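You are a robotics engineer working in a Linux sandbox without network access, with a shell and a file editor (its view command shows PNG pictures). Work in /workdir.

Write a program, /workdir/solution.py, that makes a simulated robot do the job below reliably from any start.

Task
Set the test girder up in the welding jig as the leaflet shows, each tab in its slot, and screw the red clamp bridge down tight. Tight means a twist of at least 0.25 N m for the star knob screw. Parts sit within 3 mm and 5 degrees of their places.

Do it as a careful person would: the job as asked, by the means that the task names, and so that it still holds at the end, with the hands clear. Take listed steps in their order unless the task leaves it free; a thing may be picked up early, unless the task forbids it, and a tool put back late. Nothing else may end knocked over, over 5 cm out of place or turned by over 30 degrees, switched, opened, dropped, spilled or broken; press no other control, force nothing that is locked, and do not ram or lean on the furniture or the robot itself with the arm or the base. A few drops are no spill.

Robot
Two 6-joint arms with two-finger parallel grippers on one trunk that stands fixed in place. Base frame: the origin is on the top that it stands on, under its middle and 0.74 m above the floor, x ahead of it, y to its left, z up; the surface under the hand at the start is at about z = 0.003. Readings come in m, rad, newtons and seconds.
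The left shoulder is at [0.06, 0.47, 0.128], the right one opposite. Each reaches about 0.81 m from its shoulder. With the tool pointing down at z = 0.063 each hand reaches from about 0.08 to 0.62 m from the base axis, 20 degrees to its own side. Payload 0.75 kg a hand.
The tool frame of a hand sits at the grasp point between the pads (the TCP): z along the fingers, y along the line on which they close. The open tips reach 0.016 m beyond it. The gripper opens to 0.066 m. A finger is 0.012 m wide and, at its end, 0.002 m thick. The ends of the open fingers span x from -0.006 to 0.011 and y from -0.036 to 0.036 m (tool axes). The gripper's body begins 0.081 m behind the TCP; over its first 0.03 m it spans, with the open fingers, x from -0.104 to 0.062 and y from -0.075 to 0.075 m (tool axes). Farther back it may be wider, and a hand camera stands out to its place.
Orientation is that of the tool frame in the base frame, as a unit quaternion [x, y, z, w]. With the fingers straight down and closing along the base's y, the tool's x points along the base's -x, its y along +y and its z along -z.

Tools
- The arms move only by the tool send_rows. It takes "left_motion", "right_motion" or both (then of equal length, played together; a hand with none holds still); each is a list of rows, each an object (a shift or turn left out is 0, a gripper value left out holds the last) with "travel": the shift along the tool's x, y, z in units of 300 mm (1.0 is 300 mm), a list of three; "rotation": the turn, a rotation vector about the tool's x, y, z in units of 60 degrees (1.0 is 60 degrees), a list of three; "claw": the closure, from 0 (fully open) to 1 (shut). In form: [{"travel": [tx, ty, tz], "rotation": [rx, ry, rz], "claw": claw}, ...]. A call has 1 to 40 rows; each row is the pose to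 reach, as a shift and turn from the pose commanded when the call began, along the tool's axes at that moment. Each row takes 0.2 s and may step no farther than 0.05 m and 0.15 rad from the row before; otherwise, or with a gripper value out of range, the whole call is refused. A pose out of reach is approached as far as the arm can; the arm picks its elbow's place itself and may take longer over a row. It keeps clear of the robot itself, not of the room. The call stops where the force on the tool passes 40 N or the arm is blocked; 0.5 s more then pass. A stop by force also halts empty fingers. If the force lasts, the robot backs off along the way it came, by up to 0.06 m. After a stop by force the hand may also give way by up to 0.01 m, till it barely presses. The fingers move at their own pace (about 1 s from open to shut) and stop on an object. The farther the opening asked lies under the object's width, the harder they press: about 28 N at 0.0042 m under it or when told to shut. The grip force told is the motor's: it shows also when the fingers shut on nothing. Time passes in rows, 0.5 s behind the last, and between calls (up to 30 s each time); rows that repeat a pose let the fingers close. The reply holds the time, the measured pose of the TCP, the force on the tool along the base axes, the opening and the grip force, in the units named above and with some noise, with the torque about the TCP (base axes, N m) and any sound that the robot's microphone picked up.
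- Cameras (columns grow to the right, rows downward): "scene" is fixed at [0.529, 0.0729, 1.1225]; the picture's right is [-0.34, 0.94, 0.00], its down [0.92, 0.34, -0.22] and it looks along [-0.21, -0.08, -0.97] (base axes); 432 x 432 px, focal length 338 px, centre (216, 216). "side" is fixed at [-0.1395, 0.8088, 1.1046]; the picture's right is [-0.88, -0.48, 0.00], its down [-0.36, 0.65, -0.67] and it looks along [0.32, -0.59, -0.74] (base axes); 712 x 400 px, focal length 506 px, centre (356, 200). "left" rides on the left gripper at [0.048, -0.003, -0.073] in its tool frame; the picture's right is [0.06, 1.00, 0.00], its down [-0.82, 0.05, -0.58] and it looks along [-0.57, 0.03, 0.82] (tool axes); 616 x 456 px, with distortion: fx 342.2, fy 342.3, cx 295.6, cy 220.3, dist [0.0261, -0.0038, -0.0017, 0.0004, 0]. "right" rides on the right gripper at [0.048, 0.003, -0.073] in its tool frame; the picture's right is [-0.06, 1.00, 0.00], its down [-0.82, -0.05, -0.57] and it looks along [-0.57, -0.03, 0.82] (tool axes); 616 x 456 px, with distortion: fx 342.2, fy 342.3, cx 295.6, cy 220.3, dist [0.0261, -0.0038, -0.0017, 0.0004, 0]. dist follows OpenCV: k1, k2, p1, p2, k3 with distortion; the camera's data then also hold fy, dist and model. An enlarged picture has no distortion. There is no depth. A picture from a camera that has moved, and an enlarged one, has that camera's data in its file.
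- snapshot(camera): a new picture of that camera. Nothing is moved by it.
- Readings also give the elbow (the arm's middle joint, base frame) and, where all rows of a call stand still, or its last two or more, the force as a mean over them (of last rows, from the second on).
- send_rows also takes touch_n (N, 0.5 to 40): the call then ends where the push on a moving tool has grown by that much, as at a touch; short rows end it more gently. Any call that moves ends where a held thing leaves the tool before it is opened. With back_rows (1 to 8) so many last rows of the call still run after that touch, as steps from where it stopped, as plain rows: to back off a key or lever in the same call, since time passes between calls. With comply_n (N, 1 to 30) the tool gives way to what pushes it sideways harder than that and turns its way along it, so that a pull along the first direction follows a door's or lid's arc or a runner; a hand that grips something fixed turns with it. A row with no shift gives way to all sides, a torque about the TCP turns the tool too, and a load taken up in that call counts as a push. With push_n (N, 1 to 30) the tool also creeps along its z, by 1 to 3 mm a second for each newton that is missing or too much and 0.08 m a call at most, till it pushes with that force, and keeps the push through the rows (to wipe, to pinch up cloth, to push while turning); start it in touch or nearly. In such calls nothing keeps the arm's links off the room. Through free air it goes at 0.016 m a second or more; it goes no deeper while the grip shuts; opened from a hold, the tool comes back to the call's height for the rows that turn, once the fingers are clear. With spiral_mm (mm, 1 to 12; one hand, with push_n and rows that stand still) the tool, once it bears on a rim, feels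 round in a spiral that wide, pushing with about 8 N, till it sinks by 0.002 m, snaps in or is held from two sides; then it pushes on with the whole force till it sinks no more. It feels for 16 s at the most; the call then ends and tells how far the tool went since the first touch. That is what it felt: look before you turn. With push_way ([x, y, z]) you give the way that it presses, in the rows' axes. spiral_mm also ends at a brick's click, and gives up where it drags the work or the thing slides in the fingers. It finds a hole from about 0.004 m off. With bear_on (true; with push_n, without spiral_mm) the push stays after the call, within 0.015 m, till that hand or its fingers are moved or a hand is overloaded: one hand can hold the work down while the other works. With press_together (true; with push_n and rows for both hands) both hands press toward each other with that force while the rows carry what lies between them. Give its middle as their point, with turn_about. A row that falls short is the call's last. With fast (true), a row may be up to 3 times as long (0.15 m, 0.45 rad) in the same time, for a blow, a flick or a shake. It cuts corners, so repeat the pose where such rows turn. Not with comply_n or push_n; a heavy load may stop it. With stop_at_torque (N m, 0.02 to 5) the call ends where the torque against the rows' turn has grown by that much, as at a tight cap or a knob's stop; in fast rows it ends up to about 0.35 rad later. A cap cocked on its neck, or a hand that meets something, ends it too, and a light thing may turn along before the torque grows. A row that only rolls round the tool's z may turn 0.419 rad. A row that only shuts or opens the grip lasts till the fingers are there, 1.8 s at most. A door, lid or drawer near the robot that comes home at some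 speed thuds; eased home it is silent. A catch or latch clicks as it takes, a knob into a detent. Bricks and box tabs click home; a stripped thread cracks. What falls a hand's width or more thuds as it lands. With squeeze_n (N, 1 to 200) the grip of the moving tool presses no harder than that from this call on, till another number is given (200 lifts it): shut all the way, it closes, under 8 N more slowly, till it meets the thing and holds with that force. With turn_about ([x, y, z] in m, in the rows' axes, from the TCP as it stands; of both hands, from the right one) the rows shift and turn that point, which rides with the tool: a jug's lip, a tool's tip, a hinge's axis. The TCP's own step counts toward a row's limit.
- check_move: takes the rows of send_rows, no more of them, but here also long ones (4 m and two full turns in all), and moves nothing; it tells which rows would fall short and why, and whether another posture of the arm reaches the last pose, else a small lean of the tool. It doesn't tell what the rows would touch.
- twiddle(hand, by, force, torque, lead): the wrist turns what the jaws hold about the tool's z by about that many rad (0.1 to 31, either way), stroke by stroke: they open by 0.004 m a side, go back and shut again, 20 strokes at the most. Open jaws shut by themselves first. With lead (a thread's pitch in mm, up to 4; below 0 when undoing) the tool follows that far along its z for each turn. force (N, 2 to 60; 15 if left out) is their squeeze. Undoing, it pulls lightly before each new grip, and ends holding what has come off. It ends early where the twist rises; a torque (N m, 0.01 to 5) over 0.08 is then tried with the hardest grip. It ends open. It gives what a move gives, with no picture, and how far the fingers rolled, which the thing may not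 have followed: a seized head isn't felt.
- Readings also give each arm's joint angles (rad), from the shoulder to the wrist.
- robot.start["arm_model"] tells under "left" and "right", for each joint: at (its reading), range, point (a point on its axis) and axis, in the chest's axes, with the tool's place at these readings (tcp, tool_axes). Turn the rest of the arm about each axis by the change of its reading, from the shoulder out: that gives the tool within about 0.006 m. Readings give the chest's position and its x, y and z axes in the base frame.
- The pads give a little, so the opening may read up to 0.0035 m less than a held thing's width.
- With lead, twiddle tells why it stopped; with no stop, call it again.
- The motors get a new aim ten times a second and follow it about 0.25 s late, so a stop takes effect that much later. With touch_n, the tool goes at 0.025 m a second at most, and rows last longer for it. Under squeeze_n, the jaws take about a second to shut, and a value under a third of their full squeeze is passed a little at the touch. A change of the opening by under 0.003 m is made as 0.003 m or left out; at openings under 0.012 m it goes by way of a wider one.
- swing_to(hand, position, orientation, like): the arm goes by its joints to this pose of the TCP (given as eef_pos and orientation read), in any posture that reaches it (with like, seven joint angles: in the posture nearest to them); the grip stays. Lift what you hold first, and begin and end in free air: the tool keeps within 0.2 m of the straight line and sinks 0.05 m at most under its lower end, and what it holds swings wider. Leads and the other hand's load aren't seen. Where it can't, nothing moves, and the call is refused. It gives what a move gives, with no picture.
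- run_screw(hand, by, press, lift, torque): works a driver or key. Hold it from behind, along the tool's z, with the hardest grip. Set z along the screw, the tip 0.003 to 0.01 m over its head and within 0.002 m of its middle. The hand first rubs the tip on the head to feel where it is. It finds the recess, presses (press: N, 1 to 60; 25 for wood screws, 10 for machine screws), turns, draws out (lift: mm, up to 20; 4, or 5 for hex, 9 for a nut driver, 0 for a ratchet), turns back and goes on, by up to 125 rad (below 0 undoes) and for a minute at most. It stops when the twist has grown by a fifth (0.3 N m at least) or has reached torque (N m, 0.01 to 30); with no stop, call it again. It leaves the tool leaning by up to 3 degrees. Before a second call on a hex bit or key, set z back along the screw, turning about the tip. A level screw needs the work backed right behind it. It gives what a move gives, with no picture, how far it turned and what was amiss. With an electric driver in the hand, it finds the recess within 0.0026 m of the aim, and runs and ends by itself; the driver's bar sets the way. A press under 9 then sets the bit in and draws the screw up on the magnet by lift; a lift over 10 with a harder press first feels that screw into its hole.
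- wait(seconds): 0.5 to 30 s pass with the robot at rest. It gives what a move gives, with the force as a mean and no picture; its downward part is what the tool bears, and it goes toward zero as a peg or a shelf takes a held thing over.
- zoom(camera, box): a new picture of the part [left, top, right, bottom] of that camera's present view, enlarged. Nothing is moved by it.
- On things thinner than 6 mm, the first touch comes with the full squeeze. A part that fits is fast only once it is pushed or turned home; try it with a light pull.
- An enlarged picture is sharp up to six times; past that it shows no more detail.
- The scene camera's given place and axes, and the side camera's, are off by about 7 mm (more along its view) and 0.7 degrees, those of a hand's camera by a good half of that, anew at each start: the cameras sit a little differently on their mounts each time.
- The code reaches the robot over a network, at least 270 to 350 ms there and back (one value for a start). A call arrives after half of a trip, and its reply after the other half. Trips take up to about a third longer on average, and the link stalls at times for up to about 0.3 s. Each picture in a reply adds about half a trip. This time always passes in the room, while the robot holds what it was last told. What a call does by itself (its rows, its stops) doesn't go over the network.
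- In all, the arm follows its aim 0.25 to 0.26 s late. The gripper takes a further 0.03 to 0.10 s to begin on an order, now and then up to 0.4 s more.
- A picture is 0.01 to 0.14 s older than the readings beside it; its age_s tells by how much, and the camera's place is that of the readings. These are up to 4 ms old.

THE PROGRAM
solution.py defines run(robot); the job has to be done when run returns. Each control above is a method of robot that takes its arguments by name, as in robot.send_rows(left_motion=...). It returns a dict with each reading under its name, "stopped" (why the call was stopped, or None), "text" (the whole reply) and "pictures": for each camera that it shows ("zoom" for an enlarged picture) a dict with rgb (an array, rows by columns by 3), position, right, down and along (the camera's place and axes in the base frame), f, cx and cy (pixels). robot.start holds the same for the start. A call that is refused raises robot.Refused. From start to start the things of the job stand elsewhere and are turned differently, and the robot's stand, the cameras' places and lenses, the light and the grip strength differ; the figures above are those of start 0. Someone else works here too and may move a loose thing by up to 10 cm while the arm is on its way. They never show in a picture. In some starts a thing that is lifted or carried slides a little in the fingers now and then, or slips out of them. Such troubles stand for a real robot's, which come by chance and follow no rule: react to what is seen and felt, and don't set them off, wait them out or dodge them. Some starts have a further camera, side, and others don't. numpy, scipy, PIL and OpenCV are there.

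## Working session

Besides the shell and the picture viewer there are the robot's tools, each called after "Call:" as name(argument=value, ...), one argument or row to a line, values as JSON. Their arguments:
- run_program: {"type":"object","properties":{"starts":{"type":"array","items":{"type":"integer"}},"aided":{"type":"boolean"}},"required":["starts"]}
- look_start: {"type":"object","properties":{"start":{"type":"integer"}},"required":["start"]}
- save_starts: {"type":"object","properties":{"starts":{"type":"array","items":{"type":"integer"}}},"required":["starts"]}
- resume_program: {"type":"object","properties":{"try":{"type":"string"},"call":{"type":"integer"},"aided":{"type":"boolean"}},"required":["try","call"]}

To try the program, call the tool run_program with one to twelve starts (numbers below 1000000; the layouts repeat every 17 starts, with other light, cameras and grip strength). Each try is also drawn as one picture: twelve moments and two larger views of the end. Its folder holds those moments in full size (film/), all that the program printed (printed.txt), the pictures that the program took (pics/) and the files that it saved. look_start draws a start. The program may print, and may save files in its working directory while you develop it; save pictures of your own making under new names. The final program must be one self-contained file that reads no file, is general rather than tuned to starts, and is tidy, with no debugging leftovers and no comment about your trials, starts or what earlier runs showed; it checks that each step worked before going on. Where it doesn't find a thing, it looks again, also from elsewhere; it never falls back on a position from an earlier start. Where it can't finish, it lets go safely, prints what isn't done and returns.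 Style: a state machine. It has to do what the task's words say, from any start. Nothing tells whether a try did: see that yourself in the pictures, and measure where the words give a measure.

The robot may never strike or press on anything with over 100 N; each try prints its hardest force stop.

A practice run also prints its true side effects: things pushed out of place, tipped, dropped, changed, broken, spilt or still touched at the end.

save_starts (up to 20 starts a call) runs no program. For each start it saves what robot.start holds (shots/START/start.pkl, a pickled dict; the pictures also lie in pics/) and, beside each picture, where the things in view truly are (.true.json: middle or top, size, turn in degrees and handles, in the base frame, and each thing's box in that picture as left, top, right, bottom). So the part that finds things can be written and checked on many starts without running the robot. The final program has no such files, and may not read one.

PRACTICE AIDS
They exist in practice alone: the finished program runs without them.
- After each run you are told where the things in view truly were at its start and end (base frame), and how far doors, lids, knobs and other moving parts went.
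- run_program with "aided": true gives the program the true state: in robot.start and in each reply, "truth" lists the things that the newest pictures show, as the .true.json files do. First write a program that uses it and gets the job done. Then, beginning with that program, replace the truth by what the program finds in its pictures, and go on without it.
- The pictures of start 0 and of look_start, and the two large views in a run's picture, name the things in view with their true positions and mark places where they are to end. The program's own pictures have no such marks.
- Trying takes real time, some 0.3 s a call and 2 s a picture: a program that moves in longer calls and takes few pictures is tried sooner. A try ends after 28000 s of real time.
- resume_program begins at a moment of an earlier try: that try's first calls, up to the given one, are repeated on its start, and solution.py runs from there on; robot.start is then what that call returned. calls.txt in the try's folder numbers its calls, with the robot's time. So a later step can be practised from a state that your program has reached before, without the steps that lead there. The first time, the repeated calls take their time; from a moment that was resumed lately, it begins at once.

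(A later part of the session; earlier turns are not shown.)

```bash
cd /workdir; cat src/g_plan.py; cat dev/show.py dev/scene.py dev/sol.sh dev/sum.sh dev/lg.sh
```

```text
from f_world import *  # dev

# ---------------------------------------------------------------- ways through the air

LEVERS = np.array([0.7, 0.7, 0.5, 0.25, 0.3, 0.15])
CRUISE = 70 * MM


def clearance(arm, q, obstacles, most, width=None):
    """How far an arm with what it holds is from the obstacles and from itself, up to `most`."""
    *hand, forearm, upper = arm.bodies(q, width)
    hand += [Body(arm.load.shape, hand[-1].pose @ arm.hold)] if arm.load else []
    most = room([forearm, upper], [body for body in obstacles if body is not arm.foot], most)
    return room(hand, obstacles + [upper], most)


def route(arm, goal, obstacles, keep):
    """Joint waypoints to the goal that stay `keep` from the obstacles, less near both ends; None if none is found."""
    def height(q):
        tool = arm.tool(q)
        return min(tool[2, 3] - 16 * MM, Body(arm.load.shape, tool @ arm.hold).bottom if arm.load else 1)

    ends = np.array([(clearance(arm, q, obstacles, keep), height(q)) for q in (arm.q, goal)])
    if ends[1, 0] < 2 * MM:
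        return None

    def spare(q):
        away = np.linalg.norm((q - np.array([arm.q, goal])) * LEVERS, axis=1)
        needed, floor = np.minimum((ends - 3 * MM + 0.15 * away[:, None]).min(0), (keep, CRUISE))
        return min(clearance(arm, q, obstacles, needed + 50 * MM) - needed, height(q) - floor)

    def free(a, b):
        share, length = 0.0, np.abs(b - a) @ LEVERS + 1e-9
        while share < 1:
            left = spare(a + (b - a) * share)
            if left < 0:
                return False
            share += (left + 8 * MM) / length
        return True

    def raised(q, by):
        return q - np.array([0, by, 0, 0, -by * (q[4] < 1.5), 0])

    rng, known = np.random.default_rng(0), {}
    nodes = [arm.q, goal]
    fresh = [raised(q, by) for q in (arm.q, goal, (arm.q + goal) / 2) for by in (0.12, 0.3, 0.55)]
    fresh += [arm.solve(arm.tool(q) @ pose(-Z * back)) for q in (arm.q, goal) for back in (0.05, 0.12)]
    for _ in range(4):
        nodes += [q for q in fresh if q is not None and arm.margin(q) > 0.03 and spare(q) > 0]
        scaled = np.array(nodes) * LEVERS
        lengths = np.linalg.norm(scaled[:, None] - scaled, axis=2) + 0.04
        for _ in range(60):
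            for (i, j), is_free in known.items():
                lengths[i, j] = lengths[j, i] = lengths[i, j] * is_free
            before = dijkstra(lengths, indices=1, return_predecessors=True)[1]
            if before[0] < 0:
                break
            path = [0]
            while path[-1] != 1:
                path.append(before[path[-1]])
            for leg in zip(path, path[1:]):
                if leg not in known:
                    known[leg] = free(nodes[leg[0]], nodes[leg[1]])
                if not known[leg]:
                    break
            else:
                return [nodes[i] for i in path[1:]]
        fresh = [raised(arm.q + (goal - arm.q) * rng.random(), 0.6 * rng.random()) + rng.normal(size=6) * 0.3
                 for _ in range(20)]
    return None


# ---------------------------------------------------------------- places to look from

def outlooks(arm, target, distances, elevations, rolls=(0, 180)):
    """Joint readings at which the hand's camera has the target between and beyond the fingers."""
    out = []
    for distance, elevation, azimuth, roll in itertools.product(distances, elevations, range(0, 360, 20), rolls):
        turn = rot(Z * azimuth * DEG) @ rot(Y * (90 + elevation) * DEG)
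        eye = target - turn[:, 2] * distance
        turn = turn @ rot(Z * roll * DEG) @ rot(Y * 24 * DEG)
        q = arm.solve(pose(eye - turn @ arm.eye[:3, 3], turn), 0.12, False)
        if q is not None and abs(q[3]) < 2:
            out.append(q)
    return out


def vantage(arm, options, merit, subject, obstacles, keep, hiders=None):
    """Of the options with room for the arm, the best by its merit times the share of the subject in sight."""
    best, lens = (0, None), arm.lens
    for bound, q in sorted(((merit(q), q) for q in options), key=lambda entry: -entry[0]):
        if bound <= best[0]:
            break
        if clearance(arm, q, obstacles, keep, OPEN) >= keep:
            lens.pose = arm.camera(q)
            lens.blind = arm.fingers(lens.pose @ inv(arm.eye), OPEN)
            points = edge_rows(lens, [subject])[:, :3]
            points = points[::len(points) // 60 + 1]
            share = lens.sees(points, obstacles if hiders is None else hiders).mean()
            best = max(best, (bound * min(1.0, share / 0.75) ** 2, q), key=lambda entry: entry[0])
    return best[1]


# ---------------------------------------------------------------- picking and placing

# The bridge may be taken a little askew where there is no other way; it comes square as the fingers close.
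SKEWS = [nudged(np.eye(4), np.r_[0, 0, 0, X * skew * DEG], PINCH / 2) for skew in (0, -7, 7, -13, 13)]


class Stance:
    """One arm at a part with one grip: how wide it opens, how far it backs off and how far it lifts."""

    def __init__(self, arm, grip, local, at, q, cost):
        self.arm, self.grip, self.local, self.at, self.tool, self.q = arm, grip, local, at, at @ local, q
        stretch, upward_gaze = max(0.0, 0.95 - q[2]), max(0.0, self.tool[2, :3] @ arm.eye[:3, 2] + 0.55)
        self.cost = (cost + grip.cost / 2 + 0.05 / arm.margin(q) + 0.2 * q[3] ** 2 + 0.03 * q[5] ** 2
                     + 30 * stretch ** 2 + 3 * upward_gaze)
        self.opening = self.back = self.rise = None

    def vet(self, body, obstacles, slack):
        """Work out the ways in and out; returns what tight room adds to the cost, or None where there is none."""
        arm, tool, width = self.arm, self.tool, self.grip.width
        if room(arm.fingers(tool, width), obstacles, 0) < -slack or not self.arm_fits(tool, obstacles + [body]):
            return None
        for play in np.array([9, 6, 4, 2.5]) * MM:
            self.opening = min(OPEN, width + 2 * play)
            self.back = self.way_out(body, obstacles, slack, play / 3)
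            if self.back:
                break
        else:
            return None
        for self.rise in np.arange(20, 150, 10) * MM:
            lifted = shifted(tool, Z * self.rise)
            fingers = arm.fingers(lifted, width)
            if room(fingers, obstacles, 2 * MM) < 2 * MM - slack or not self.arm_fits(lifted, obstacles):
                return None
            if room(fingers + [Body(body.shape, shifted(body.pose, Z * self.rise))], obstacles, 13 * MM) > 12 * MM:
                return (9 * MM / play - 1) * 0.6
        return None

    def arm_fits(self, tool, obstacles):
        q = self.arm.solve(tool, 0.04, False)
        if q is None or np.abs(q - self.q).max() > 1:
            return False
        palm, *limbs = self.arm.links(q)[1]
        return (room([palm], obstacles + limbs[1:], 8 * MM) >= 8 * MM
                and room(limbs, [body for body in obstacles if body is not self.arm.foot], 12 * MM) >= 12 * MM)

    def way_out(self, body, obstacles, slack, needed):
        """How far the open hand backs off till it is well clear, or None."""
        for back in np.array([0, 8, 18, 30, 45, 60, 80, 100]) * MM:
            tool = self.tool @ pose(-Z * back)
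            free = room(self.arm.fingers(shifted(tool, Z * (3 * MM + slack)), self.opening), obstacles, 16 * MM)
            own = room(self.arm.fingers(tool, self.opening), [body], 16 * MM) if back else 0
            if free < needed or own < 0 or (back > 40 * MM and not self.arm_fits(tool, obstacles + [body])):
                return None
            if back > 40 * MM and min(free, own) > 15 * MM:
                return back
        return None


class Site:
    """A pose of a part, with the stances for it; they are vetted only when they are asked for."""

    def __init__(self, kind, at, holds, obstacles, seat=None, slack=0.3 * MM):
        self.body, self.obstacles, self.seat, self.slack = Body(kind.shape, at), obstacles, seat, slack
        self.options, self.vetted = {}, {}
        skews = SKEWS if kind is BRIDGE and not seat else SKEWS[:1]
        for arm, grip in holds:
            stances = []
            for twin, skew in itertools.product(kind.twins, skews):
                local = twin @ grip.tool @ skew
                tool = at @ local
                q = arm.solve(tool, exact=False) if tool[2, 2] < 0.1 else None
                if q is not None:
                    stances.append(Stance(arm, grip, local, at, q, 14 * abs(skew[1, 2])))
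            if stances:
                self.options[arm, grip] = sorted(stances, key=lambda stance: stance.cost)

    def stance(self, hold):
        if hold not in self.vetted:
            best = None
            for stance in self.options.get(hold, ()):
                if best and stance.cost >= best.cost:
                    break
                extra = stance.vet(self.body, self.obstacles, self.slack)
                if extra is not None:
                    stance.cost += extra
                    best = stance if not best or stance.cost < best.cost else best
            self.vetted[hold] = best
        return self.vetted[hold]


class Move:
    """One carrying of a part by one arm to a seat; `cost` includes the moves that have to follow."""

    def __init__(self, part, pick, place, seat, cost):
        self.part, self.pick, self.place, self.seat, self.cost = part, pick, place, seat, cost


def cheapest_move(part, start, end, limit=math.inf):
    """The cheapest move between two sites, or None where there is none under the limit."""
    best = None
    bounds = {hold: start.options[hold][0].cost + end.options[hold][0].cost + part.failures.count(hold)
              for hold in start.options if hold in end.options}
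    for hold in sorted(bounds, key=bounds.get):
        if bounds[hold] >= limit:
            break
        if end.stance(hold) and start.stance(hold):
            cost = start.stance(hold).cost + end.stance(hold).cost + part.failures.count(hold)
            if cost < limit:
                best, limit = Move(part, start.stance(hold), end.stance(hold), end.seat, cost), cost
    return best


class Planner:
    """Chooses the next move: straight to a seat, by way of berths, or to get a thing out of the way."""

    RELAY = 4

    def __init__(self, world, arms):
        self.world, self.arms = world, arms

    def site(self, part, seat=None, without=(), holds=None, slack=0.3 * MM):
        """Where a part lies, or a seat for it; it has no stances while a loose thing is in the part's own way."""
        at, obstacles = seat.pose if seat else part.pose, self.world.bodies(part, *without)
        loose = [other for other in self.world.parts if not other.seat and other in obstacles]
        passage = [Body(part.shape, shifted(at, Z * height * MM)) for height in (0 if seat else 8, 16, 30)]
        if any(body.distance(other, 0) < (0 if seat else -2.5 * MM) for body in passage for other in loose):
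            holds = []
        elif holds is None:
            arms = [arm for arm in self.arms if norm(at[:3, 3] - arm.chain.shoulder) < 0.85]
            holds = list(itertools.product(arms, part.kind.grips))
        return Site(part.kind, at, holds, obstacles, seat, slack)

    def again(self, part, seat):
        return cheapest_move(part, self.site(part), self.site(part, seat))

    def direct(self, parts, seats, without=()):
        best, ends = None, {}
        for part in parts:
            start = self.site(part, None, without)
            for seat in seats:
                near = norm(part.place - seat.pose[:3, 3]) < 0.15
                if near or seat not in ends:
                    end = self.site(part, seat, without)
                    ends.update({} if near else {seat: end})
                best = cheapest_move(part, start, end if near else ends[seat], best.cost if best else math.inf) or best
        return best

    def relayed(self, part, seat, without=()):
        """The first of two or three moves that bring a part to a seat."""
        start, end = self.site(part, None, without), self.site(part, seat, without)
        if not any(map(start.stance, start.options)) or not any(map(end.stance, end.options)):
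            return None
        firsts, lasts, best = [], [], None
        for berth in self.world.berths(part, seat.pose[:3, 3]):
            if best and berth.cost + self.RELAY + 1 > best.cost:
                break
            site = self.site(part, berth, without)
            first, last = cheapest_move(part, start, site), cheapest_move(part, site, end)
            if first and last:
                first.cost += last.cost + berth.cost + self.RELAY
                best = first if not best or first.cost < best.cost else best
            elif first or last:
                (firsts if first else lasts).append((site, first or last))
        if best:
            return best
        firsts, lasts = (sorted(legs, key=lambda leg: leg[0].seat.cost + leg[1].cost)[:8] for legs in (firsts, lasts))
        for (one, first), (two, last) in itertools.product(firsts, lasts):
            middle = cheapest_move(part, one, two)
            if middle:
                first.cost += middle.cost + last.cost + one.seat.cost + two.seat.cost + 2 * self.RELAY
                return first
        return None

    def toward(self, parts, seats, without=()):
        """The cheapest first move of one of the parts toward one of the seats."""
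        best = self.direct(parts, seats, without)
        if best and best.cost < self.RELAY + 2:
            return best
        pairs = sorted(itertools.product(parts, seats), key=lambda pair: norm(pair[0].place - pair[1].pose[:3, 3]))
        for part, seat in pairs:
            move = self.relayed(part, seat, without)
            if move:
                return best if best and best.cost < move.cost else move
        return best

    def aside(self, part, holds=None):
        """The cheapest move of a part to a berth off the jig."""
        start, best = self.site(part, holds=holds), None
        for berth in self.world.berths(part, part.place):
            if berth.on is not self.world.jig and (not best or berth.cost < best.cost):
                move = cheapest_move(part, start, self.site(part, berth, holds=holds))
                if move:
                    move.cost += berth.cost
                    best = move if not best or move.cost < best.cost else best
        return best

    def held(self, arm, grip, seats):
        """The cheapest move of what an arm holds, as it now lies in the fingers, to one of the seats."""
        hold, best = (arm, Grip(inv(arm.hold), grip.width, 0)), None
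        for seat in seats:
            if not best or seat.cost < best[0]:
                place = self.site(arm.load, seat, holds=[hold], slack=2.5 * MM).stance(hold)
                if place and (not best or seat.cost + place.cost < best[0]):
                    best = (seat.cost + place.cost, place, seat)
        return best and best[1:]

    def next_move(self, seats):
        loose = [part for part in self.world.parts if not part.seat]
        parts = [part for part in loose if part.kind is seats[0].kind]
        alike = [part for part in self.world.parts if part.seat and part.kind is seats[0].kind]
        move = self.toward(parts, seats)
        if move:
            return move
        wanted = parts + [Body(seat.kind.shape, shifted(seat.pose, Z * 30 * MM)) for seat in seats]
        gaps = {other: min(other.distance(body, 0.1) for body in wanted + [self.world.jig] if body is not other)
                for other in loose}
        for other in sorted(gaps, key=gaps.get)[:4]:
            if gaps[other] < 0.1 and self.toward([part for part in parts if part is not other], seats, [other]):
                move = self.aside(other)
                if move:
                    return move
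        return self.direct([part for part in alike if self.toward(parts, [part.seat], [part])], seats)
"""show.py run out cols size item...   item = call[:raw]; draws the last fit of that call, cropped round the part"""
import sys,glob,os; sys.path[:0]=['/workdir/dev']
import tracer; from tracer import *
from util import draw,mont,filepic
def picfile(run,n):
    calls=[int(l.split()[0]) for l in open(f'/workdir/runs/{run}/calls.txt') if l.split()[-1] in('snapshot','zoom')]
    fs=sorted([f for f in glob.glob(f'/workdir/runs/{run}/pics/*.png') if not os.path.basename(f).startswith('000')],key=lambda f:int(os.path.basename(f).split('_')[0]))
    return fs[calls.index(n)-len(calls)]
def view_of(run,f):
    d=load(f); v=d['view']; n=int(os.path.basename(f)[:4])
    p=filepic(picfile(run,n)); w=View(p); v.rgb,v.smooth,v.grain=w.rgb,w.smooth,w.grain
    return d,v
def crop(run,item,size,half=None):
    n,*opt=item.split(':'); tag=[o for o in opt if o not in('raw','all','full')]
    fs=sorted(glob.glob(f'/workdir/runs/{run}/fit/{int(n):04d}_{tag[0] if tag else "track"}*.pkl'),key=lambda f:('seated' not in f,os.path.getmtime(f))) or glob.glob(f'/workdir/runs/{run}/fit/{int(n):04d}_*.pkl')
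    d,v=view_of(run,fs[-1]); B=d['bodies']; sc=3
    v.rgb0=v.rgb; g=np.clip(v.rgb/255,0,1)**0.65*255; v.rgb=g
    if 'raw' in opt or not B: im=cv2.resize(g[:,:,::-1].astype(np.uint8),None,fx=sc,fy=sc,interpolation=cv2.INTER_CUBIC)
    elif 'all' in opt: im=draw(v,[b for b in B+d['others'] if len(b.shape.samples)],[],sc)
    else: im=draw(v,B,d['others'],sc)
    if B and 'full' not in opt:
        px=v.project(apply(B[0].pose,B[0].shape.hull))*sc; px=np.clip(px,0,(im.shape[1],im.shape[0])); c=(px.min(0)+px.max(0))/2; h=min(np.ptp(px,axis=0).max()*0.62+20,im.shape[0]/2)
        c=np.clip(c,h,(im.shape[1]-h,im.shape[0]-h)); im=im[int(c[1]-h):int(c[1]+h),int(c[0]-h):int(c[0]+h)]
    return cv2.resize(im,(size,size*im.shape[0]//im.shape[1]),interpolation=cv2.INTER_AREA)
if __name__=='__main__':
    run,cols,size=sys.argv[1],int(sys.argv[2]),int(sys.argv[3]); items=sys.argv[4:]
    mont([crop(run,i,size) for i in items],'/tmp/s.png',cols,None,items)
from util import *
from f_world import *
import time
def tiles(n):
    L=pickle.load(open(glob.glob(f'/workdir/runs/0[01][08]_start{n}/log.pkl')[0],'rb'))
    return [e[3]['pictures']['scene' if e[0]=='snap' else 'zoom'] for e in L if e[0] in('snap','zoom')],L
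def truth(n):
    d={}
    for f in glob.glob(f'/workdir/shots/{n%17}/pics/*.true.json'):
        for t in json.load(open(f))['things']: d[(t['name'],tuple(t['centre']))]=t
    return list(d.values())
def fixtures(n):
    T,L=tiles(n); v=mosaic(T[0],T[1:],3); w=World([np.array([.06,.47,.128]),np.array([.06,-.47,.128])])
    w.find_jig(v); c=w.anchor(v,spread((7,7,12),0.7,v.pose[:3,:3])); assert c is not None
    w.block=w.find_fixture(v,BLOCK,'block',(-110,-40,26),WOOD,0.25)
    w.rack=w.find_fixture(v,RACK,'rack',(50,100,4.5),WOOD,0.15)
    w.leaflet=w.find_fixture(v,LEAFLET,'leaflet',(9,-90,16),BLACK,0.3,1.0)
    return v,w
if __name__=='__main__':
    ims=[]
    for n in map(int,sys.argv[1:]):
        t=time.time(); v,w=fixtures(n); out=[]
        for b in (w.jig,w.block,w.rack,w.leaflet):
            if b is None: out.append('NONE'); continue
            T=b.pose if b in (w.jig,w.leaflet) else inv(w.jig.pose)@b.pose
            f=align([v],[b],w.bodies(b),b.middle,spread(1,.2))
            out.append('%s %.1f s%.2f a%d'%(T[:2,3]*1000,np.degrees(math.atan2(T[1,0],T[0,0])),f.support,f.amount))
        print(n,*out,round(time.time()-t),sep=' | '); pickle.dump((v.pose,[b and b.pose for b in (w.jig,w.block,w.rack,w.leaflet)]),open(f'dev/fx{n}.pkl','wb'))
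        ims.append(draw(v,w.fixtures+[w.leaflet]*bool(w.leaflet),scale=1))
    mont(ims[:4],'dev/a.png',2,900)
#!/bin/bash
# sol.sh [ck-file|-] [stop-expr] [state]
ck=None; [ -n "$1" ] && [ "$1" != "-" ] && ck="'/workdir/runs/$1'"
st=None; [ -n "$3" ] && st="'$3'"
cat > /workdir/solution.py <<F
import sys; sys.path.insert(0,'/workdir/dev'); import tracer
def run(robot): tracer.go(robot, ck=$ck, stop=lambda job,name: ${2:-job.setbacks>6}, state=$st)
F
#!/bin/bash
# sum.sh run : one line per move, with troubles
awk '/== grasp|TROUBLE|VERIFY.*(LEANS|not seated)|== search|== give_up|== finish|== straighten|== put_back|STOP|Traceback|Error|cpu|sound|stopped/' /workdir/runs/$1/log.txt | grep -v "torque grew" | sed -E 's/^ *([0-9]+) +[0-9]+ +/\1 /; s/  +/ /g; s/\[ /[/g; s/\.([] ])/\1/g; s/== grasp //; s/(left|right) /\1:/; s/left:/L /; s/right:/R /; s/stop disc/disc/; s/star knob //; s/cost /c/' | cut -c1-${W:-130}
#!/bin/bash
# lg.sh run from to [exclude-regex]
awk -v a=$2 -v b=$3 '$1>=a && $1<=b' /workdir/runs/$1/log.txt | grep -v "None stops so far\|${4:-anchor}" | sed -E 's/^ *([0-9]+) +[0-9]+ +/\1 /; s/  +/ /g; s/\[ /[/g' | cut -c1-${W:-150}
```

```bash
cd /workdir; cat src/e_arm.py; cat dev/tracer.py
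```

```text
from d_vision import *  # dev

# ---------------------------------------------------------------- one arm

OPEN = 66 * MM
STAGE = 6.5 * MM
PINCH = np.array([4, 0, 12]) * MM
WAIST_INWARD, WAIST_OUTWARD = 1.345, 1.13
# Standard deviations of what is unknown: joint offsets, sag, the base's shift and tilt, the camera's mount.
FAULTS = np.r_[np.array([3, 3, 3, 3, 3, 6, 0.2, 0.2, 0.4, 0.4]) * DEG, np.array([20, 20, 4]) * MM, 0.6 * DEG,
               0.6 * DEG, np.full(3, 3 * MM), np.full(3, 0.4 * DEG)]
# How far the command leads a joint that comes to rest going down, and going up; what each N m on the shoulder adds.
FRICTION = np.array([(-2.3, -12, -12, -2, -5.5, -2), (2.5, 10, 2, 3, 2, 2.3)]) * 1e-3
DROOP = np.array([(0, -4.6, 0, 0, 0, 0), (0, -2.3, 0, 0, 0, 0)]) * 1e-3


class Arm:
    """Moves one arm, and learns where its camera and fingers truly are for given joint readings."""

    def __init__(self, robot, hand):
        self.robot, self.hand = robot, hand
        self.chain = Chain(robot.start["arm_model"][hand], np.array(robot.start["chest position"]))
        self.side = np.sign(self.chain.shoulder[1])
        self.foot = Body(ARM_BASE, pose(self.chain.shoulder * (1, 1, 0)))
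        self.limits = self.chain.range.copy()
        self.limits[0] = sorted((-self.side * WAIST_INWARD, self.side * WAIST_OUTWARD))
        self.limits[4, 0] = 0.12
        self.limits[2, 0] = self.chain.crook + 0.15
        self.sightings, self.load, self.hold = [], None, None
        self.read(robot.start)
        self.command, self.friction, self.heading, self.unsure = self.q, FRICTION.copy(), np.ones(6, int), 0.0
        self.lens = View(robot.start["pictures"][hand])
        self.mount = inv(read_pose(robot.start, hand)) @ self.lens.given
        self.eye, self.eye_cov = self.mount, spread(3, 0.3)
        self.believe(np.zeros(len(FAULTS)), np.diag(FAULTS ** 2))
        outward = rot(Z * self.side * 62 * DEG)
        self.rest = self.chain.inverse(pose(self.foot.place + outward @ (0.3, 0, 0.25), outward @ rot(Y * math.pi)))

    def read(self, reply):
        self.reading = list(reply[self.hand + "_joint angles"])
        q = self.chain.inverse(read_pose(reply, self.hand), self.chain.joints(self.reading))
        self.q = self.chain.joints(self.reading) if q is None else q
        self.width = reply[self.hand + "_gripper_width"]
        self.twist = -read_pose(reply, self.hand)[:3, 2] @ reply[self.hand + "_torque"]
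        if self.load:
            self.load.pose = self.tool() @ self.hold

    # -- the learnt model

    def believe(self, faults, cov):
        self.faults, self.cov = faults, cov
        self.base = nudged(np.eye(4), np.r_[faults[10:15], 0], self.chain.shoulder)
        self.bracket = nudged(self.mount, faults[15:])

    def weights(self, q):
        """The rough torque of gravity on the four middle joints."""
        upper, fore = self.chain.upper * math.sin(q[1] + self.chain.crook), self.chain.fore * math.sin(q[1] + q[2])
        c, s, roll, pitch = math.cos(q[1] + q[2]), math.sin(q[1] + q[2]), q[3], q[4]
        hand = 0.81 * (c * math.cos(roll) * math.sin(pitch) + s * math.cos(pitch))
        return np.array([20 * upper + 12.5 * fore + hand, 12.5 * fore + hand,
                         -0.81 * s * math.sin(roll) * math.sin(pitch),
                         0.81 * (c * math.sin(pitch) + s * math.cos(roll) * math.cos(pitch))])

    def offsets(self, q):
        return self.faults[:6] + np.r_[0, self.faults[6:10] * self.weights(q), 0]

    def camera(self, q):
        return self.base @ self.chain.forward(q + self.offsets(q)) @ self.bracket

    def tool(self, q=None):
        return self.camera(self.q if q is None else q) @ inv(self.eye)

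    def slopes(self, q):
        """How the camera's pose changes with each of the faults."""
        flange, points, axes = self.chain.frames(q + self.offsets(q))
        flange, points, axes = self.base @ flange, apply(self.base, points), axes @ self.base[:3, :3].T
        eye = apply(flange, self.bracket[:3, 3])
        joints = np.vstack([np.cross(axes, eye - points).T, axes.T])
        tilts = np.vstack([np.cross([X, Y], eye - self.chain.shoulder).T, np.eye(3)[:, :2]])
        return np.hstack([joints, joints[:, 1:5] * self.weights(q), np.eye(6)[:, :3], tilts,
                          np.kron(np.eye(2), flange[:3, :3])])

    def doubt(self, q):
        """The covariance of the camera's pose."""
        slopes = self.slopes(q)
        return slopes @ self.cov @ slopes.T + (spread(1.5, 0.4) if self.load else spread(0.6, 0.15))

    def trim(self, view):
        """Make the model agree, hereabouts, with a view whose pose has been found from a fixture."""
        self.base = view.pose @ inv(self.camera(view.q)) @ self.base

    def untrim(self):
        self.believe(self.faults, self.cov)

    def learn(self, view, cov):
        """Take in a view whose pose has been found from a fixture."""
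        self.untrim()
        self.sightings.append((view.q, view.pose, np.linalg.inv(cov + spread(0.25, 0.06))))
        for _ in range(3 if len(self.sightings) < 6 else 1):
            firmness, pull = np.diag(FAULTS ** -2), -self.faults / FAULTS ** 2
            for q, seen, weight in self.sightings:
                slopes, miss = self.slopes(q), gap(self.camera(q), seen)
                weight = weight / max(1.0, miss @ weight @ miss / 40) if len(self.sightings) > 5 else weight
                firmness = firmness + slopes.T @ weight @ slopes
                pull = pull + slopes.T @ weight @ miss
            cov = np.linalg.inv(firmness)
            self.believe(self.faults + cov @ pull, cov)

    def learn_fingers(self, view):
        """Find from their outline where the fingers lie before the camera."""
        view.blind = []
        tool = view.pose @ inv(self.eye)
        turn = np.kron(np.eye(2), tool[:3, :3])
        fit = align([view], self.fingers(tool, self.width), [], view.eye, turn @ self.eye_cov @ turn.T)
        if fit.support > 0.4:
            self.eye = inv(fit.moved(tool)) @ view.pose
            self.eye_cov = turn.T @ fit.cov @ turn + spread(0.2, 0.03)
        return fit.support > 0.4

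    def solve(self, tool, margin=0.06, exact=True):
        """The joint readings that bring the true tool to a pose, or None."""
        q = self.chain.inverse(inv(self.base) @ tool @ self.eye @ inv(self.bracket))
        if q is None:
            return None
        q = q - (self.offsets(q - self.faults[:6]) if exact else self.faults[:6])
        q[5] = wrap(q[5])
        return q if self.margin(q) >= margin else None

    def margin(self, q):
        return float(min((q - self.limits[:, 0]).min(), (self.limits[:, 1] - q).min()))

    def joints_for(self, tool):
        q = self.solve(tool, 0.0)
        if q is None:
            raise Trouble(f"a pose is out of the {self.hand} arm's reach")
        return q

    # -- its bodies

    @staticmethod
    def fingers(tool, width):
        return [Body(shape, tool @ pose(Y * side * width / 2)) for side, shape in FINGERS.items()]

    def links(self, q):
        """The tool's pose, and the palm, the forearm and the upper arm."""
        flange, points, axes = self.chain.frames(q + self.offsets(q))
        tool = self.base @ flange @ self.bracket @ inv(self.eye)
        limbs = [Body(shape, self.base @ pose(points[i], axes_from(axes[1], points[i + 1] - points[i])))
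                 for shape, i in ((FOREARM, 2), (UPPER_ARM, 1))]
        return tool, [Body(PALM, tool)] + limbs

    def bodies(self, q=None, width=None):
        tool, links = self.links(self.q if q is None else q)
        return self.fingers(tool, self.width if width is None else width) + links

    # -- its camera

    def look(self, target=None, size=0.1):
        """A view of the hand's camera; with a target, enlarged to about that size round it."""
        self.lens.pose = self.camera(self.q)
        frame = np.array([self.lens.width, self.lens.height])
        share = 1 if target is None else max(0.2, size * self.lens.focal[1] / norm(target - self.lens.eye) / frame[1])
        if share > 0.85:
            picture = self.robot.snapshot(camera=self.hand)["pictures"][self.hand]
        else:
            corner = np.clip(self.lens.project(target) - frame * share / 2, 0, frame * (1 - share))
            box = [int(v) for v in np.r_[corner, corner + frame * share]]
            picture = self.robot.zoom(camera=self.hand, box=box)["pictures"]["zoom"]
        view = View(picture)
        q = self.chain.inverse(view.given @ inv(self.mount), self.q)
        view.q = self.q if q is None else q
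        view.pose, view.cov = self.camera(view.q), self.doubt(view.q)
        view.blind = self.fingers(view.pose @ inv(self.eye), self.width)
        return view

    # -- its moves

    def send(self, commands, claw=None, **options):
        """Play rows that lead through commanded joint angles; returns why they were cut short, if they were."""
        reply = None
        for first in range(0, len(commands), 40):
            back = inv(self.chain.forward(self.command))
            steps = [back @ self.chain.forward(q) for q in commands[first:first + 40]]
            rows = [{"travel": (step[:3, 3] / 0.3).tolist(), "rotation": (rotvec(step[:3, :3]) / (60 * DEG)).tolist(),
                     **({} if claw is None else {"claw": claw})} for step in steps]
            reply = self.robot.send_rows(**{self.hand + "_motion": rows}, **options)
            self.command = commands[first + len(rows) - 1]
            self.read(reply)
            cut = reply["stopped"] or ("out of reach" in reply["text"] and "out of reach")
            if cut or "push_n" in options:
                self.sync()
                return cut or None
        return None

    def leads(self, q):
        """How far the command has to lead each joint, going down and going up."""
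        return self.friction + DROOP * self.weights(q)[0]

    def aim(self, q):
        return q + self.leads(q)[self.heading, range(6)]

    def sync(self):
        """Give the robot a whole command for where the arm is; rows only tell it changes."""
        self.command = self.q + self.leads(self.q).mean(0)
        at = self.chain.forward(self.command)
        with contextlib.suppress(self.robot.Refused):
            self.read(self.robot.swing_to(hand=self.hand, position=at[:3, 3].tolist(), like=self.reading,
                                          orientation=Rotation.from_matrix(at[:3, :3]).as_quat().tolist()))

    def relax(self):
        """Stop pressing on whatever the tool touches."""
        self.send([self.q + self.leads(self.q).mean(0)] * 2)

    def play(self, commands):
        cut = self.send(commands + commands[-1:])
        if cut:
            raise Trouble(f"the {self.hand} arm stopped: {cut}")

    def follow(self, waypoints, stride=0.04, last_stride=None):
        """Go through joint waypoints, with each command ahead of its joint by that joint's friction."""
        before, commands = self.heading.copy(), [self.command]
        here, turned, last = self.q, self.q, np.zeros(6)
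        for q in waypoints:
            heading = np.where(np.abs(q - here) > 7e-4, q > here, self.heading).astype(int)
            turned = np.where(heading != self.heading, here, turned)
            self.heading = heading
            if last.any() and unit(last) @ unit(q - here) < 0.8:
                commands.append(commands[-1])
            for share in (0.15, 1):
                commands += self.between(commands[-1], self.aim(here + (q - here) * share),
                                         last_stride if last_stride and q is waypoints[-1] else stride)
            self.unsure += 1.5 * norm(q - here)
            here, last = q, q - here
        self.play(commands[1:])
        self.learn_friction(before, (self.q - turned) * (2 * self.heading - 1) > 1e-3)

    def learn_friction(self, before, moved):
        ahead, behind = (self.heading, range(6)), (1 - self.heading, range(6))
        self.unsure /= self.unsure + 1
        surprise = self.command - self.aim(self.q)
        surprise *= np.maximum(self.unsure, 1 - 5e-3 / np.maximum(np.abs(surprise), 1e-6)) * np.where(moved, 1, 0.7)
        self.friction[ahead] += surprise
        self.friction[behind] += surprise * np.where(self.heading == before, 0.7, 0.3)
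        self.friction += (FRICTION - self.friction) * 0.08
        band = np.maximum(self.friction[1] - self.friction[0], 0.5 * np.ptp(FRICTION, axis=0))
        self.friction[behind] = self.friction[ahead] + band * (1 - 2 * self.heading)

    def between(self, a, b, stride):
        count = 1
        while True:
            steps = [a + (b - a) * k / count for k in range(count + 1)]
            poses = [self.chain.forward(q) for q in steps]
            worst = max(max(norm(g[:3]) / stride, norm(g[3:]) / 0.13) for g in map(gap, poses, poses[1:]))
            if worst <= 1:
                return steps[1:]
            count = max(count + 1, int(count * worst))

    def line(self, *tools):
        """Joint waypoints along straight lines from where the tool is through the given poses."""
        out, here = [], self.tool()
        for tool in tools:
            step = gap(here, tool)
            count = int(max(norm(step[:3]) / 0.03, norm(step[3:]) / 0.15)) + 1
            out += [self.joints_for(blend(here, tool, k / count)) for k in range(1, count + 1)]
            here = tool
        if np.abs(np.diff([self.q] + out, axis=0)).max() > 1.2:
            raise Trouble(f"the {self.hand} wrist would have to turn over")
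        return out

    def miss(self, tool, way, points):
        """How far points that ride with the tool are from where that pose would have them: across a way, and along."""
        miss = apply(self.tool(), points) - apply(tool, points)
        return np.linalg.norm(np.cross(miss, way), axis=1).max(), float((miss @ way).mean())

    def reach(self, tool, within, stride=0.012):
        """Go straight to a pose, and on toward it while the tool stays short."""
        for _ in range(3):
            self.follow(self.line(tool), stride)
            if norm(self.tool()[:3, 3] - tool[:3, 3]) < within:
                break

    def poise(self, tool, way, points, within, back=10 * MM):
        """Come to a pose exactly: slowly, and with every joint last moving as it will on the way ahead."""
        q = self.joints_for(tool)
        behind = shifted(tool, -way * back)
        lean = self.joints_for(behind) - q
        lean = np.sign(lean + 1e-4) * np.maximum(np.abs(lean), np.array([3, 7, 5, 3, 4, 3]) * 1e-3)
        for _ in range(3):
            self.follow(self.line(behind)[:-1] + [q + lean, q + 0.75 * lean, q], 0.008, max(1.1 * MM, within))
            across, along = self.miss(tool, way, points)
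            if across < within and abs(along) < 2.5 * MM:
                break

    def advance(self, tool, way, beyond, firmness=1.0):
        """Go on to a pose and a little beyond, in stages so short that a blocked tool presses only lightly.

        Returns how far the tool stays short of the pose.
        """
        short = (tool[:3, 3] - self.tool()[:3, 3]) @ way
        while True:
            q = self.joints_for(shifted(tool, -way * max(short - firmness * STAGE, -beyond)))
            self.play(self.between(self.command, self.aim(q), 1.6 * MM))
            before, short = short, (tool[:3, 3] - self.tool()[:3, 3]) @ way
            if before - firmness * STAGE <= -beyond or before - short < 0.25 * STAGE or short < 0.5 * MM - beyond:
                return short

    def spread_fingers(self, width):
        self.send([self.command], claw=float(np.clip(1 - width / OPEN, 0, 1)))

    def take(self, part, hold):
        """Note that the fingers hold a part, whose pose in the tool's frame is `hold`; or none."""
        self.load, self.hold = part, hold
        self.unsure += 3

    def press(self, force, **options):
        """Push what is held straight down."""
        return self.send([self.command] * 3, push_n=force, push_way=(-self.tool()[2, :3]).tolist(), **options)

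    def roll(self, to, pace=0.4, **options):
        """Turn the last joint alone to an angle; returns why that was cut short, if it was."""
        start = self.command
        count = int(abs(to - start[5]) / pace) + 1
        commands = [np.r_[start[:5], angle] for angle in np.linspace(start[5], to, count + 1)[1:]] + [np.r_[start[:5], to]]
        batch = min(40, int(3 / pace))
        for first in range(0, count + 1, batch):
            cut = self.send(commands[first:first + batch], **options)
            if cut:
                return cut
        return None

    def slides(self):
        """Guesses at the held part's pose: as it was, or slid and turned between the pads, or pushed up there."""
        tool, part, guesses = self.tool(), self.load, []
        for scale, up, odds in ((0.25, 0, 0), (1.2, 0, 3), (1.2, 7, 5), (3, 0, 8)):
            slide = spread((3 * scale, 0.3, 3 * scale), np.array([0.3, 5, 0.3]) * scale + (0.6, 0, 0.6), tool[:3, :3])
            cov = part.spinless(repivot(slide, apply(tool, PINCH), part.spot)) + part.loose(0.3, 0.3)
            guesses.append((shifted(part.pose, Z * up * MM), cov, odds))
        return guesses
"""Logging and checkpoints for practice runs."""
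import sys,os,pickle,time,traceback,io
os.environ['OMP_NUM_THREADS']=os.environ['OPENBLAS_NUM_THREADS']='1'
sys.path[:0]=['/workdir/src','/workdir/dev']
import numpy as np, cv2
cv2.setNumThreads(1)
import a_geom,b_shape,c_models,d_vision,e_arm,f_world,g_plan,h_crew,i_job
from i_job import *
MODS=[a_geom,b_shape,c_models,d_vision,e_arm,f_world,g_plan,h_crew,i_job]
np.set_printoptions(precision=2,suppress=True,linewidth=200)
LOG=None; T0=time.time(); JOB=None; BOT=None
def log(*a):
    if LOG: print('%4d %5.0f'%(BOT.n,time.time()-T0),*a,file=LOG,flush=True)
class Bot:
    def __init__(s,r,n=0): s.r=r; s.n=n; s.start=r.start; s.Refused=r.Refused; s.last=None; s.t=0
    def __getattr__(s,name):
        f=getattr(s.r,name)
        def call(**kw):
            r=f(**kw); s.n+=1
            if 'time' in r: s.last=r
            note_truth(r)
            odd={k:v for k,v in kw.items() if not k.endswith('motion') and k not in('camera','box')}
            txt=[l for l in r['text'].split('\n') if l and not any(l.startswith(p) for p in('time','left_','right_','chest','picture','Picture','left joints allow','right joints allow')) and 'joints allow' not in l]
            odd.pop('stop_at_torque',0)
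            if name not in('snapshot','zoom','swing_to') and (odd or r.get('stopped') or txt): log('   call',name,{k:np.round(v,2).tolist() if not isinstance(v,str) else v for k,v in odd.items()},r.get('stopped'),' | '.join(txt)[:700])
            return r
        return call
def registry():
    reg={}
    for k,v in vars(i_job).items():
        if isinstance(v,Shape): reg[k]=v
        if isinstance(v,Kind):
            reg[k]=v; reg[k+'.shape']=v.shape
            for i,g in enumerate(v.grips): reg['%s.%d'%(k,i)]=g
    for k,v in FINGERS.items(): reg['finger%d'%k]=v
    return reg
REG=registry(); IDS={id(v):k for k,v in REG.items()}
class Pk(pickle.Pickler):
    def persistent_id(s,o):
        if isinstance(o,Bot): return 'bot'
        if isinstance(o,np.ndarray) and o.ndim==3 and o.size>1e5: return 'img'
        return IDS.get(id(o))
class Un(pickle.Unpickler):
    def persistent_load(s,k): return BOT if k=='bot' else None if k=='img' else REG.get(k)
def load(f): return Un(open(f,'rb')).load()
def mm(v): return np.round(np.asarray(v)*1000,1)
def step(g): return '%s %s°'%(mm(g[:3]),np.round(np.degrees(g[3:]),1))
def patch(cls,name):
    def deco(f):
        old=getattr(cls,name); setattr(cls,name,lambda s,*a,**k:f(old,s,*a,**k))
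    return deco
FITS=[]
_align=d_vision.align
def align2(*a):
    f=_align(*a); FITS.append(f); del FITS[:-30]; return f
for m in MODS[3:]: m.align=align2
def keep(tag,view,bodies,others,extra=None):
    if os.path.isdir('fit'):
        Pk(open('fit/%04d_%s.pkl'%(getattr(view,'n',BOT.n),tag),'wb')).dump(dict(view=view,bodies=bodies,others=others,extra=extra))
@patch(Arm,'look')
def _(old,s,*a,**k):
    v=old(s,*a,**k); v.n=BOT.n; v.hand=s.hand; return v
@patch(World,'anchor')
def _(old,s,view,fixture):
    p,cov=view.pose,view.cov; r=old(s,view,fixture); f=FITS[-1]
    if r or f.extent: log('   anchor',getattr(view,'hand','scene'),fixture.name,'OK' if r else 'FAIL','s%.2f a%d st%.1f'%(f.support,f.amount,f.strain),step(gap(p,view.pose)))
    B=[fixture]+[p for p in s.parts if p.seat and p.kind is not SCREW and fixture is s.jig]
    if r or f.extent: keep('anchor',view,B,s.bodies(*B),(p,cov))
    return r
@patch(World,'track')
def _(old,s,views,part,*guesses):
    p=part.pose; del FITS[:]; r=old(s,views,part,*guesses); ns=len(part.kind.spins); F=FITS[-len(guesses)*ns:]
    F=[max(F[i*ns:i*ns+ns],key=lambda f:f.merit) for i in range(len(guesses))]
    k=int(np.argmax([f.merit-g[2] for f,g in zip(F,guesses)])); f=F[k]
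    log('   track','+'.join(getattr(v,'hand','scene')[0] for v in views),part.name,r,'g%d'%k,'m'+'/'.join('%.0f'%f.merit for f in F),'s%.2f a%d st%.1f'%(f.support,f.amount,f.strain),step(gap(p,part.pose)) if r else '','at',mm(part.spot),true_error(s,part))
    for v in views: keep('track_'+part.name.split()[-1]+('_seated' if part.seat else ''),v,[part],s.bodies(part),(p,guesses))
    return r
TRUTH={}
WORDS={'stop disc':'disc','brass stud':'stud','web':'web plate'}
def true_error(w,part):
    if not TRUTH or not w.jig: return ''
    def centre(p):
        return p.middle
    pairs=[]
    for p in w.parts:
        if p.seat and p.kind is DISC:
            c=[np.array(t['centre']) for t in TRUTH.get('discs',[])]
            if c:
                t=min(c,key=lambda t:norm(t-p.middle))
                if norm(t-p.middle)<0.02: pairs.append((apply(p.seat.pose,p.shape.middle),t))
    if len(pairs)<3: return ''
    a,b=np.array(pairs).transpose(1,0,2); za,zb=(a-a.mean(0))[:,:2]@(1,1j),(b-b.mean(0))[:,:2]@(1,1j)
    R=rot(Z*np.angle(np.vdot(za,zb))); est=R@(part.middle-a.mean(0))+b.mean(0)
    c=[t for t in TRUTH.get('now',[]) if WORDS.get(part.name,part.name) in t['name']]
    if not c: return ''
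    t=min(c,key=lambda t:norm(np.array(t['centre'])-est))
    return 'ERR %s tilt %s/%.0f'%(mm((est-t['centre'])@w.jig.pose[:3,:3]),t['tilt'],np.degrees(min(angle(part.pose[:3,2],Z),angle(part.pose[:3,2],-Z))))
def note_truth(r):
    T=r.get('truth')
    if not T or not r.get('pictures'): return
    T=T if isinstance(T,list) else T.get('things',[])
    now={(t['name'],tuple(np.round(t['centre'],2))):t for t in T}
    TRUTH['now']=list(T)+[t for t in TRUTH.get('prev',[]) if not any(u['name']==t['name'] and norm(np.array(u['centre'])-t['centre'])<0.015 for u in T)]
    TRUTH['prev']=list(T)
    D=[t for t in T if 'disc' in t['name']]
    TRUTH['discs']=D+[t for t in TRUTH.get('discs',[]) if not any(norm(np.array(u['centre'])-t['centre'])<0.02 for u in D)]
@patch(World,'find')
def _(old,s,view,kind,*a,**k):
    keep('find_'+kind.name.split()[-1],view,[],s.bodies(),(kind,a,k,s)); t=time.process_time(); r=old(s,view,kind,*a,**k)
    log('   find',kind.name,'%.1fs'%(time.process_time()-t),*['%.2f%s t%d'%(p.merit,mm(p.spot).round(),np.degrees(angle(p.pose[:3,2],Z))) for p in r]); return r
@patch(Arm,'learn_fingers')
def _(old,s,view):
    e=s.eye; r=old(s,view); f=FITS[-1]; log('   fingers',s.hand,r,'s%.2f a%d'%(f.support,f.amount),step(gap(s.mount,s.eye))); return r
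@patch(Arm,'follow')
def _(old,s,way,*a,**k):
    old(s,way,*a,**k); log('   follow',s.hand,len(way),'miss',step(gap(s.tool(way[-1]),s.tool())),'at',mm(s.tool()[:3,3]).round(),'w%.1f'%(s.width*1000),'F',np.round(BOT.last[s.hand+'_ft_force']))
@patch(Arm,'spread_fingers')
def _(old,s,w,*a,**k):
    t=s.tool(); old(s,w,*a,**k); log('   claw',s.hand,'%.1f -> %.1f'%(w*1000,s.width*1000),'moved',step(gap(t,s.tool())))
@patch(Job,'gauge')
def _(old,s,arm,gate=None):
    h=arm.hold; r=old(s,arm,gate); p=arm.load
    if gate is not None:
        G=s.goal(gate,0); toes=Body(p.shape,G).toes; d=(apply(p.pose,toes)-apply(G,toes))@s.world.jig.pose[:3,:3]
        log('  GAUGE toes',mm(d.mean(0)),'turn',np.round(np.degrees(gap(G,p.pose)[3:])@s.world.jig.pose[:3,:3],1),'hold',step(gap(h,arm.hold)))
    else: log('  HOLD',step(gap(h,arm.hold)))
    return r
@patch(Arm,'advance')
def _(old,s,tool,way,*a):
    n=BOT.n; r=old(s,tool,way,*a); log('   advance',s.hand,BOT.n-n,'short %.1f'%(r*1000),'miss',step(gap(tool,s.tool())),'w%.1f'%(s.width*1000),'F',np.round(BOT.last[s.hand+'_ft_force'])); return r
@patch(Arm,'roll')
def _(old,s,to,*a,**k):
    t=s.tool(); r=old(s,to,*a,**k); log('   roll',s.hand,'to %.2f q %.3f twist %.2f'%(to,s.q[5],s.twist),mm(gap(t,s.tool())[:3]),'w%.1f'%(s.width*1000),'CUT' if r else ''); return r
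@patch(Arm,'sync')
def _(old,s):
    t=s.tool(); n=BOT.n; old(s); log('   sync',s.hand,'OK' if BOT.n>n else 'REFUSED',step(gap(t,s.tool())))
@patch(Arm,'learn_friction')
def _(old,s,before,moved):
    print(s.hand,s.load.name.replace(' ','_') if s.load else '-',*np.round(np.r_[s.q,s.command-s.q,s.heading,moved],4),file=open('lead.txt','a')); old(s,before,moved)
def describe(job):
    m=job.move
    if not m: return ''
    lean=lambda s:np.degrees(angle(s.tool[:3,2],-Z))
    return '%s %s %s -> %s %s lean %d/%d cost %.1f'%(m.pick.arm.hand,m.part.name,mm(m.part.spot).round(),m.seat.on.name if m.seat.on else 'table',mm(m.seat.local[:3,3]).round(),lean(m.pick),lean(m.place),m.cost)
STATES=[n for n in('survey learn_arms choose search inspect grasp straighten carry line_up insert set_down release verify tighten turn pull_tight recover put_back review_all finish give_up').split() if hasattr(Job,n)]
STOP=[None]
def hook(name):
    @patch(Job,name)
    def _(old,s):
        Pk(open('ck/%04d_%s.pkl'%(BOT.n,name),'wb')).dump((s,name,BOT.n))
        log('==',name,describe(s) if name in('inspect','grasp') else '')
        if STOP[0] and STOP[0](s,name): log('STOP'); return None
        t=time.process_time(); m=s.move
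        try: r=old(s)
        except Trouble as e: log('!! TROUBLE',e); raise
        if name=='verify' and m: log('  VERIFY',m.part.name,'LEANS' if m.part.leans else 'seated' if m.part.seat else 'not seated',step(gap(m.seat.pose,m.part.twin_near(m.seat.pose))))
        if time.process_time()-t>8: log('   cpu %.0f s'%(time.process_time()-t))
        return r
for n in STATES: hook(n)
RESTEP=True
def restep(job):
    new=leaflet_steps(job.world.jig) if job.world.jig else []
    for a,b in zip(sum(job.world.steps,[]),sum(new,[])): a.gates,a.local=b.gates,b.local
def begin(robot,ck=None):
    global LOG,BOT,T0
    T0=time.time(); LOG=open('log.txt','w'); BOT=Bot(robot)
    for d in('ck','fit'): os.makedirs(d,exist_ok=True)
    if ck is None: job=Job(BOT); return job,job.wake
    job,name,BOT.n=load(ck); job.planner.__class__=Planner
    for p in job.world.parts: p.shape=p.kind.shape
    if RESTEP: restep(job)
    for a in job.arms: a.read(robot.start) if 'time' in robot.start else None
    for a in job.arms:
        if not hasattr(a,'friction'): a.friction=FRICTION.copy(); a.sync()
    for b,sh in((job.world.rack,RACK),(job.world.block,BLOCK)):
        if b: b.shape=sh
    return job,getattr(job,name)
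def go(robot,ck=None,stop=None,state=None):
    job,first=begin(robot,ck); STOP[0]=stop
    try: job.run(getattr(job,state) if state else first)
    except Exception: log(traceback.format_exc()); print(traceback.format_exc()[-400:])
    print('calls',BOT.n,'real %d s cpu %d s'%(time.time()-T0,time.process_time()),'seated',sum(bool(p.seat) for p in job.world.parts))
    return job
```

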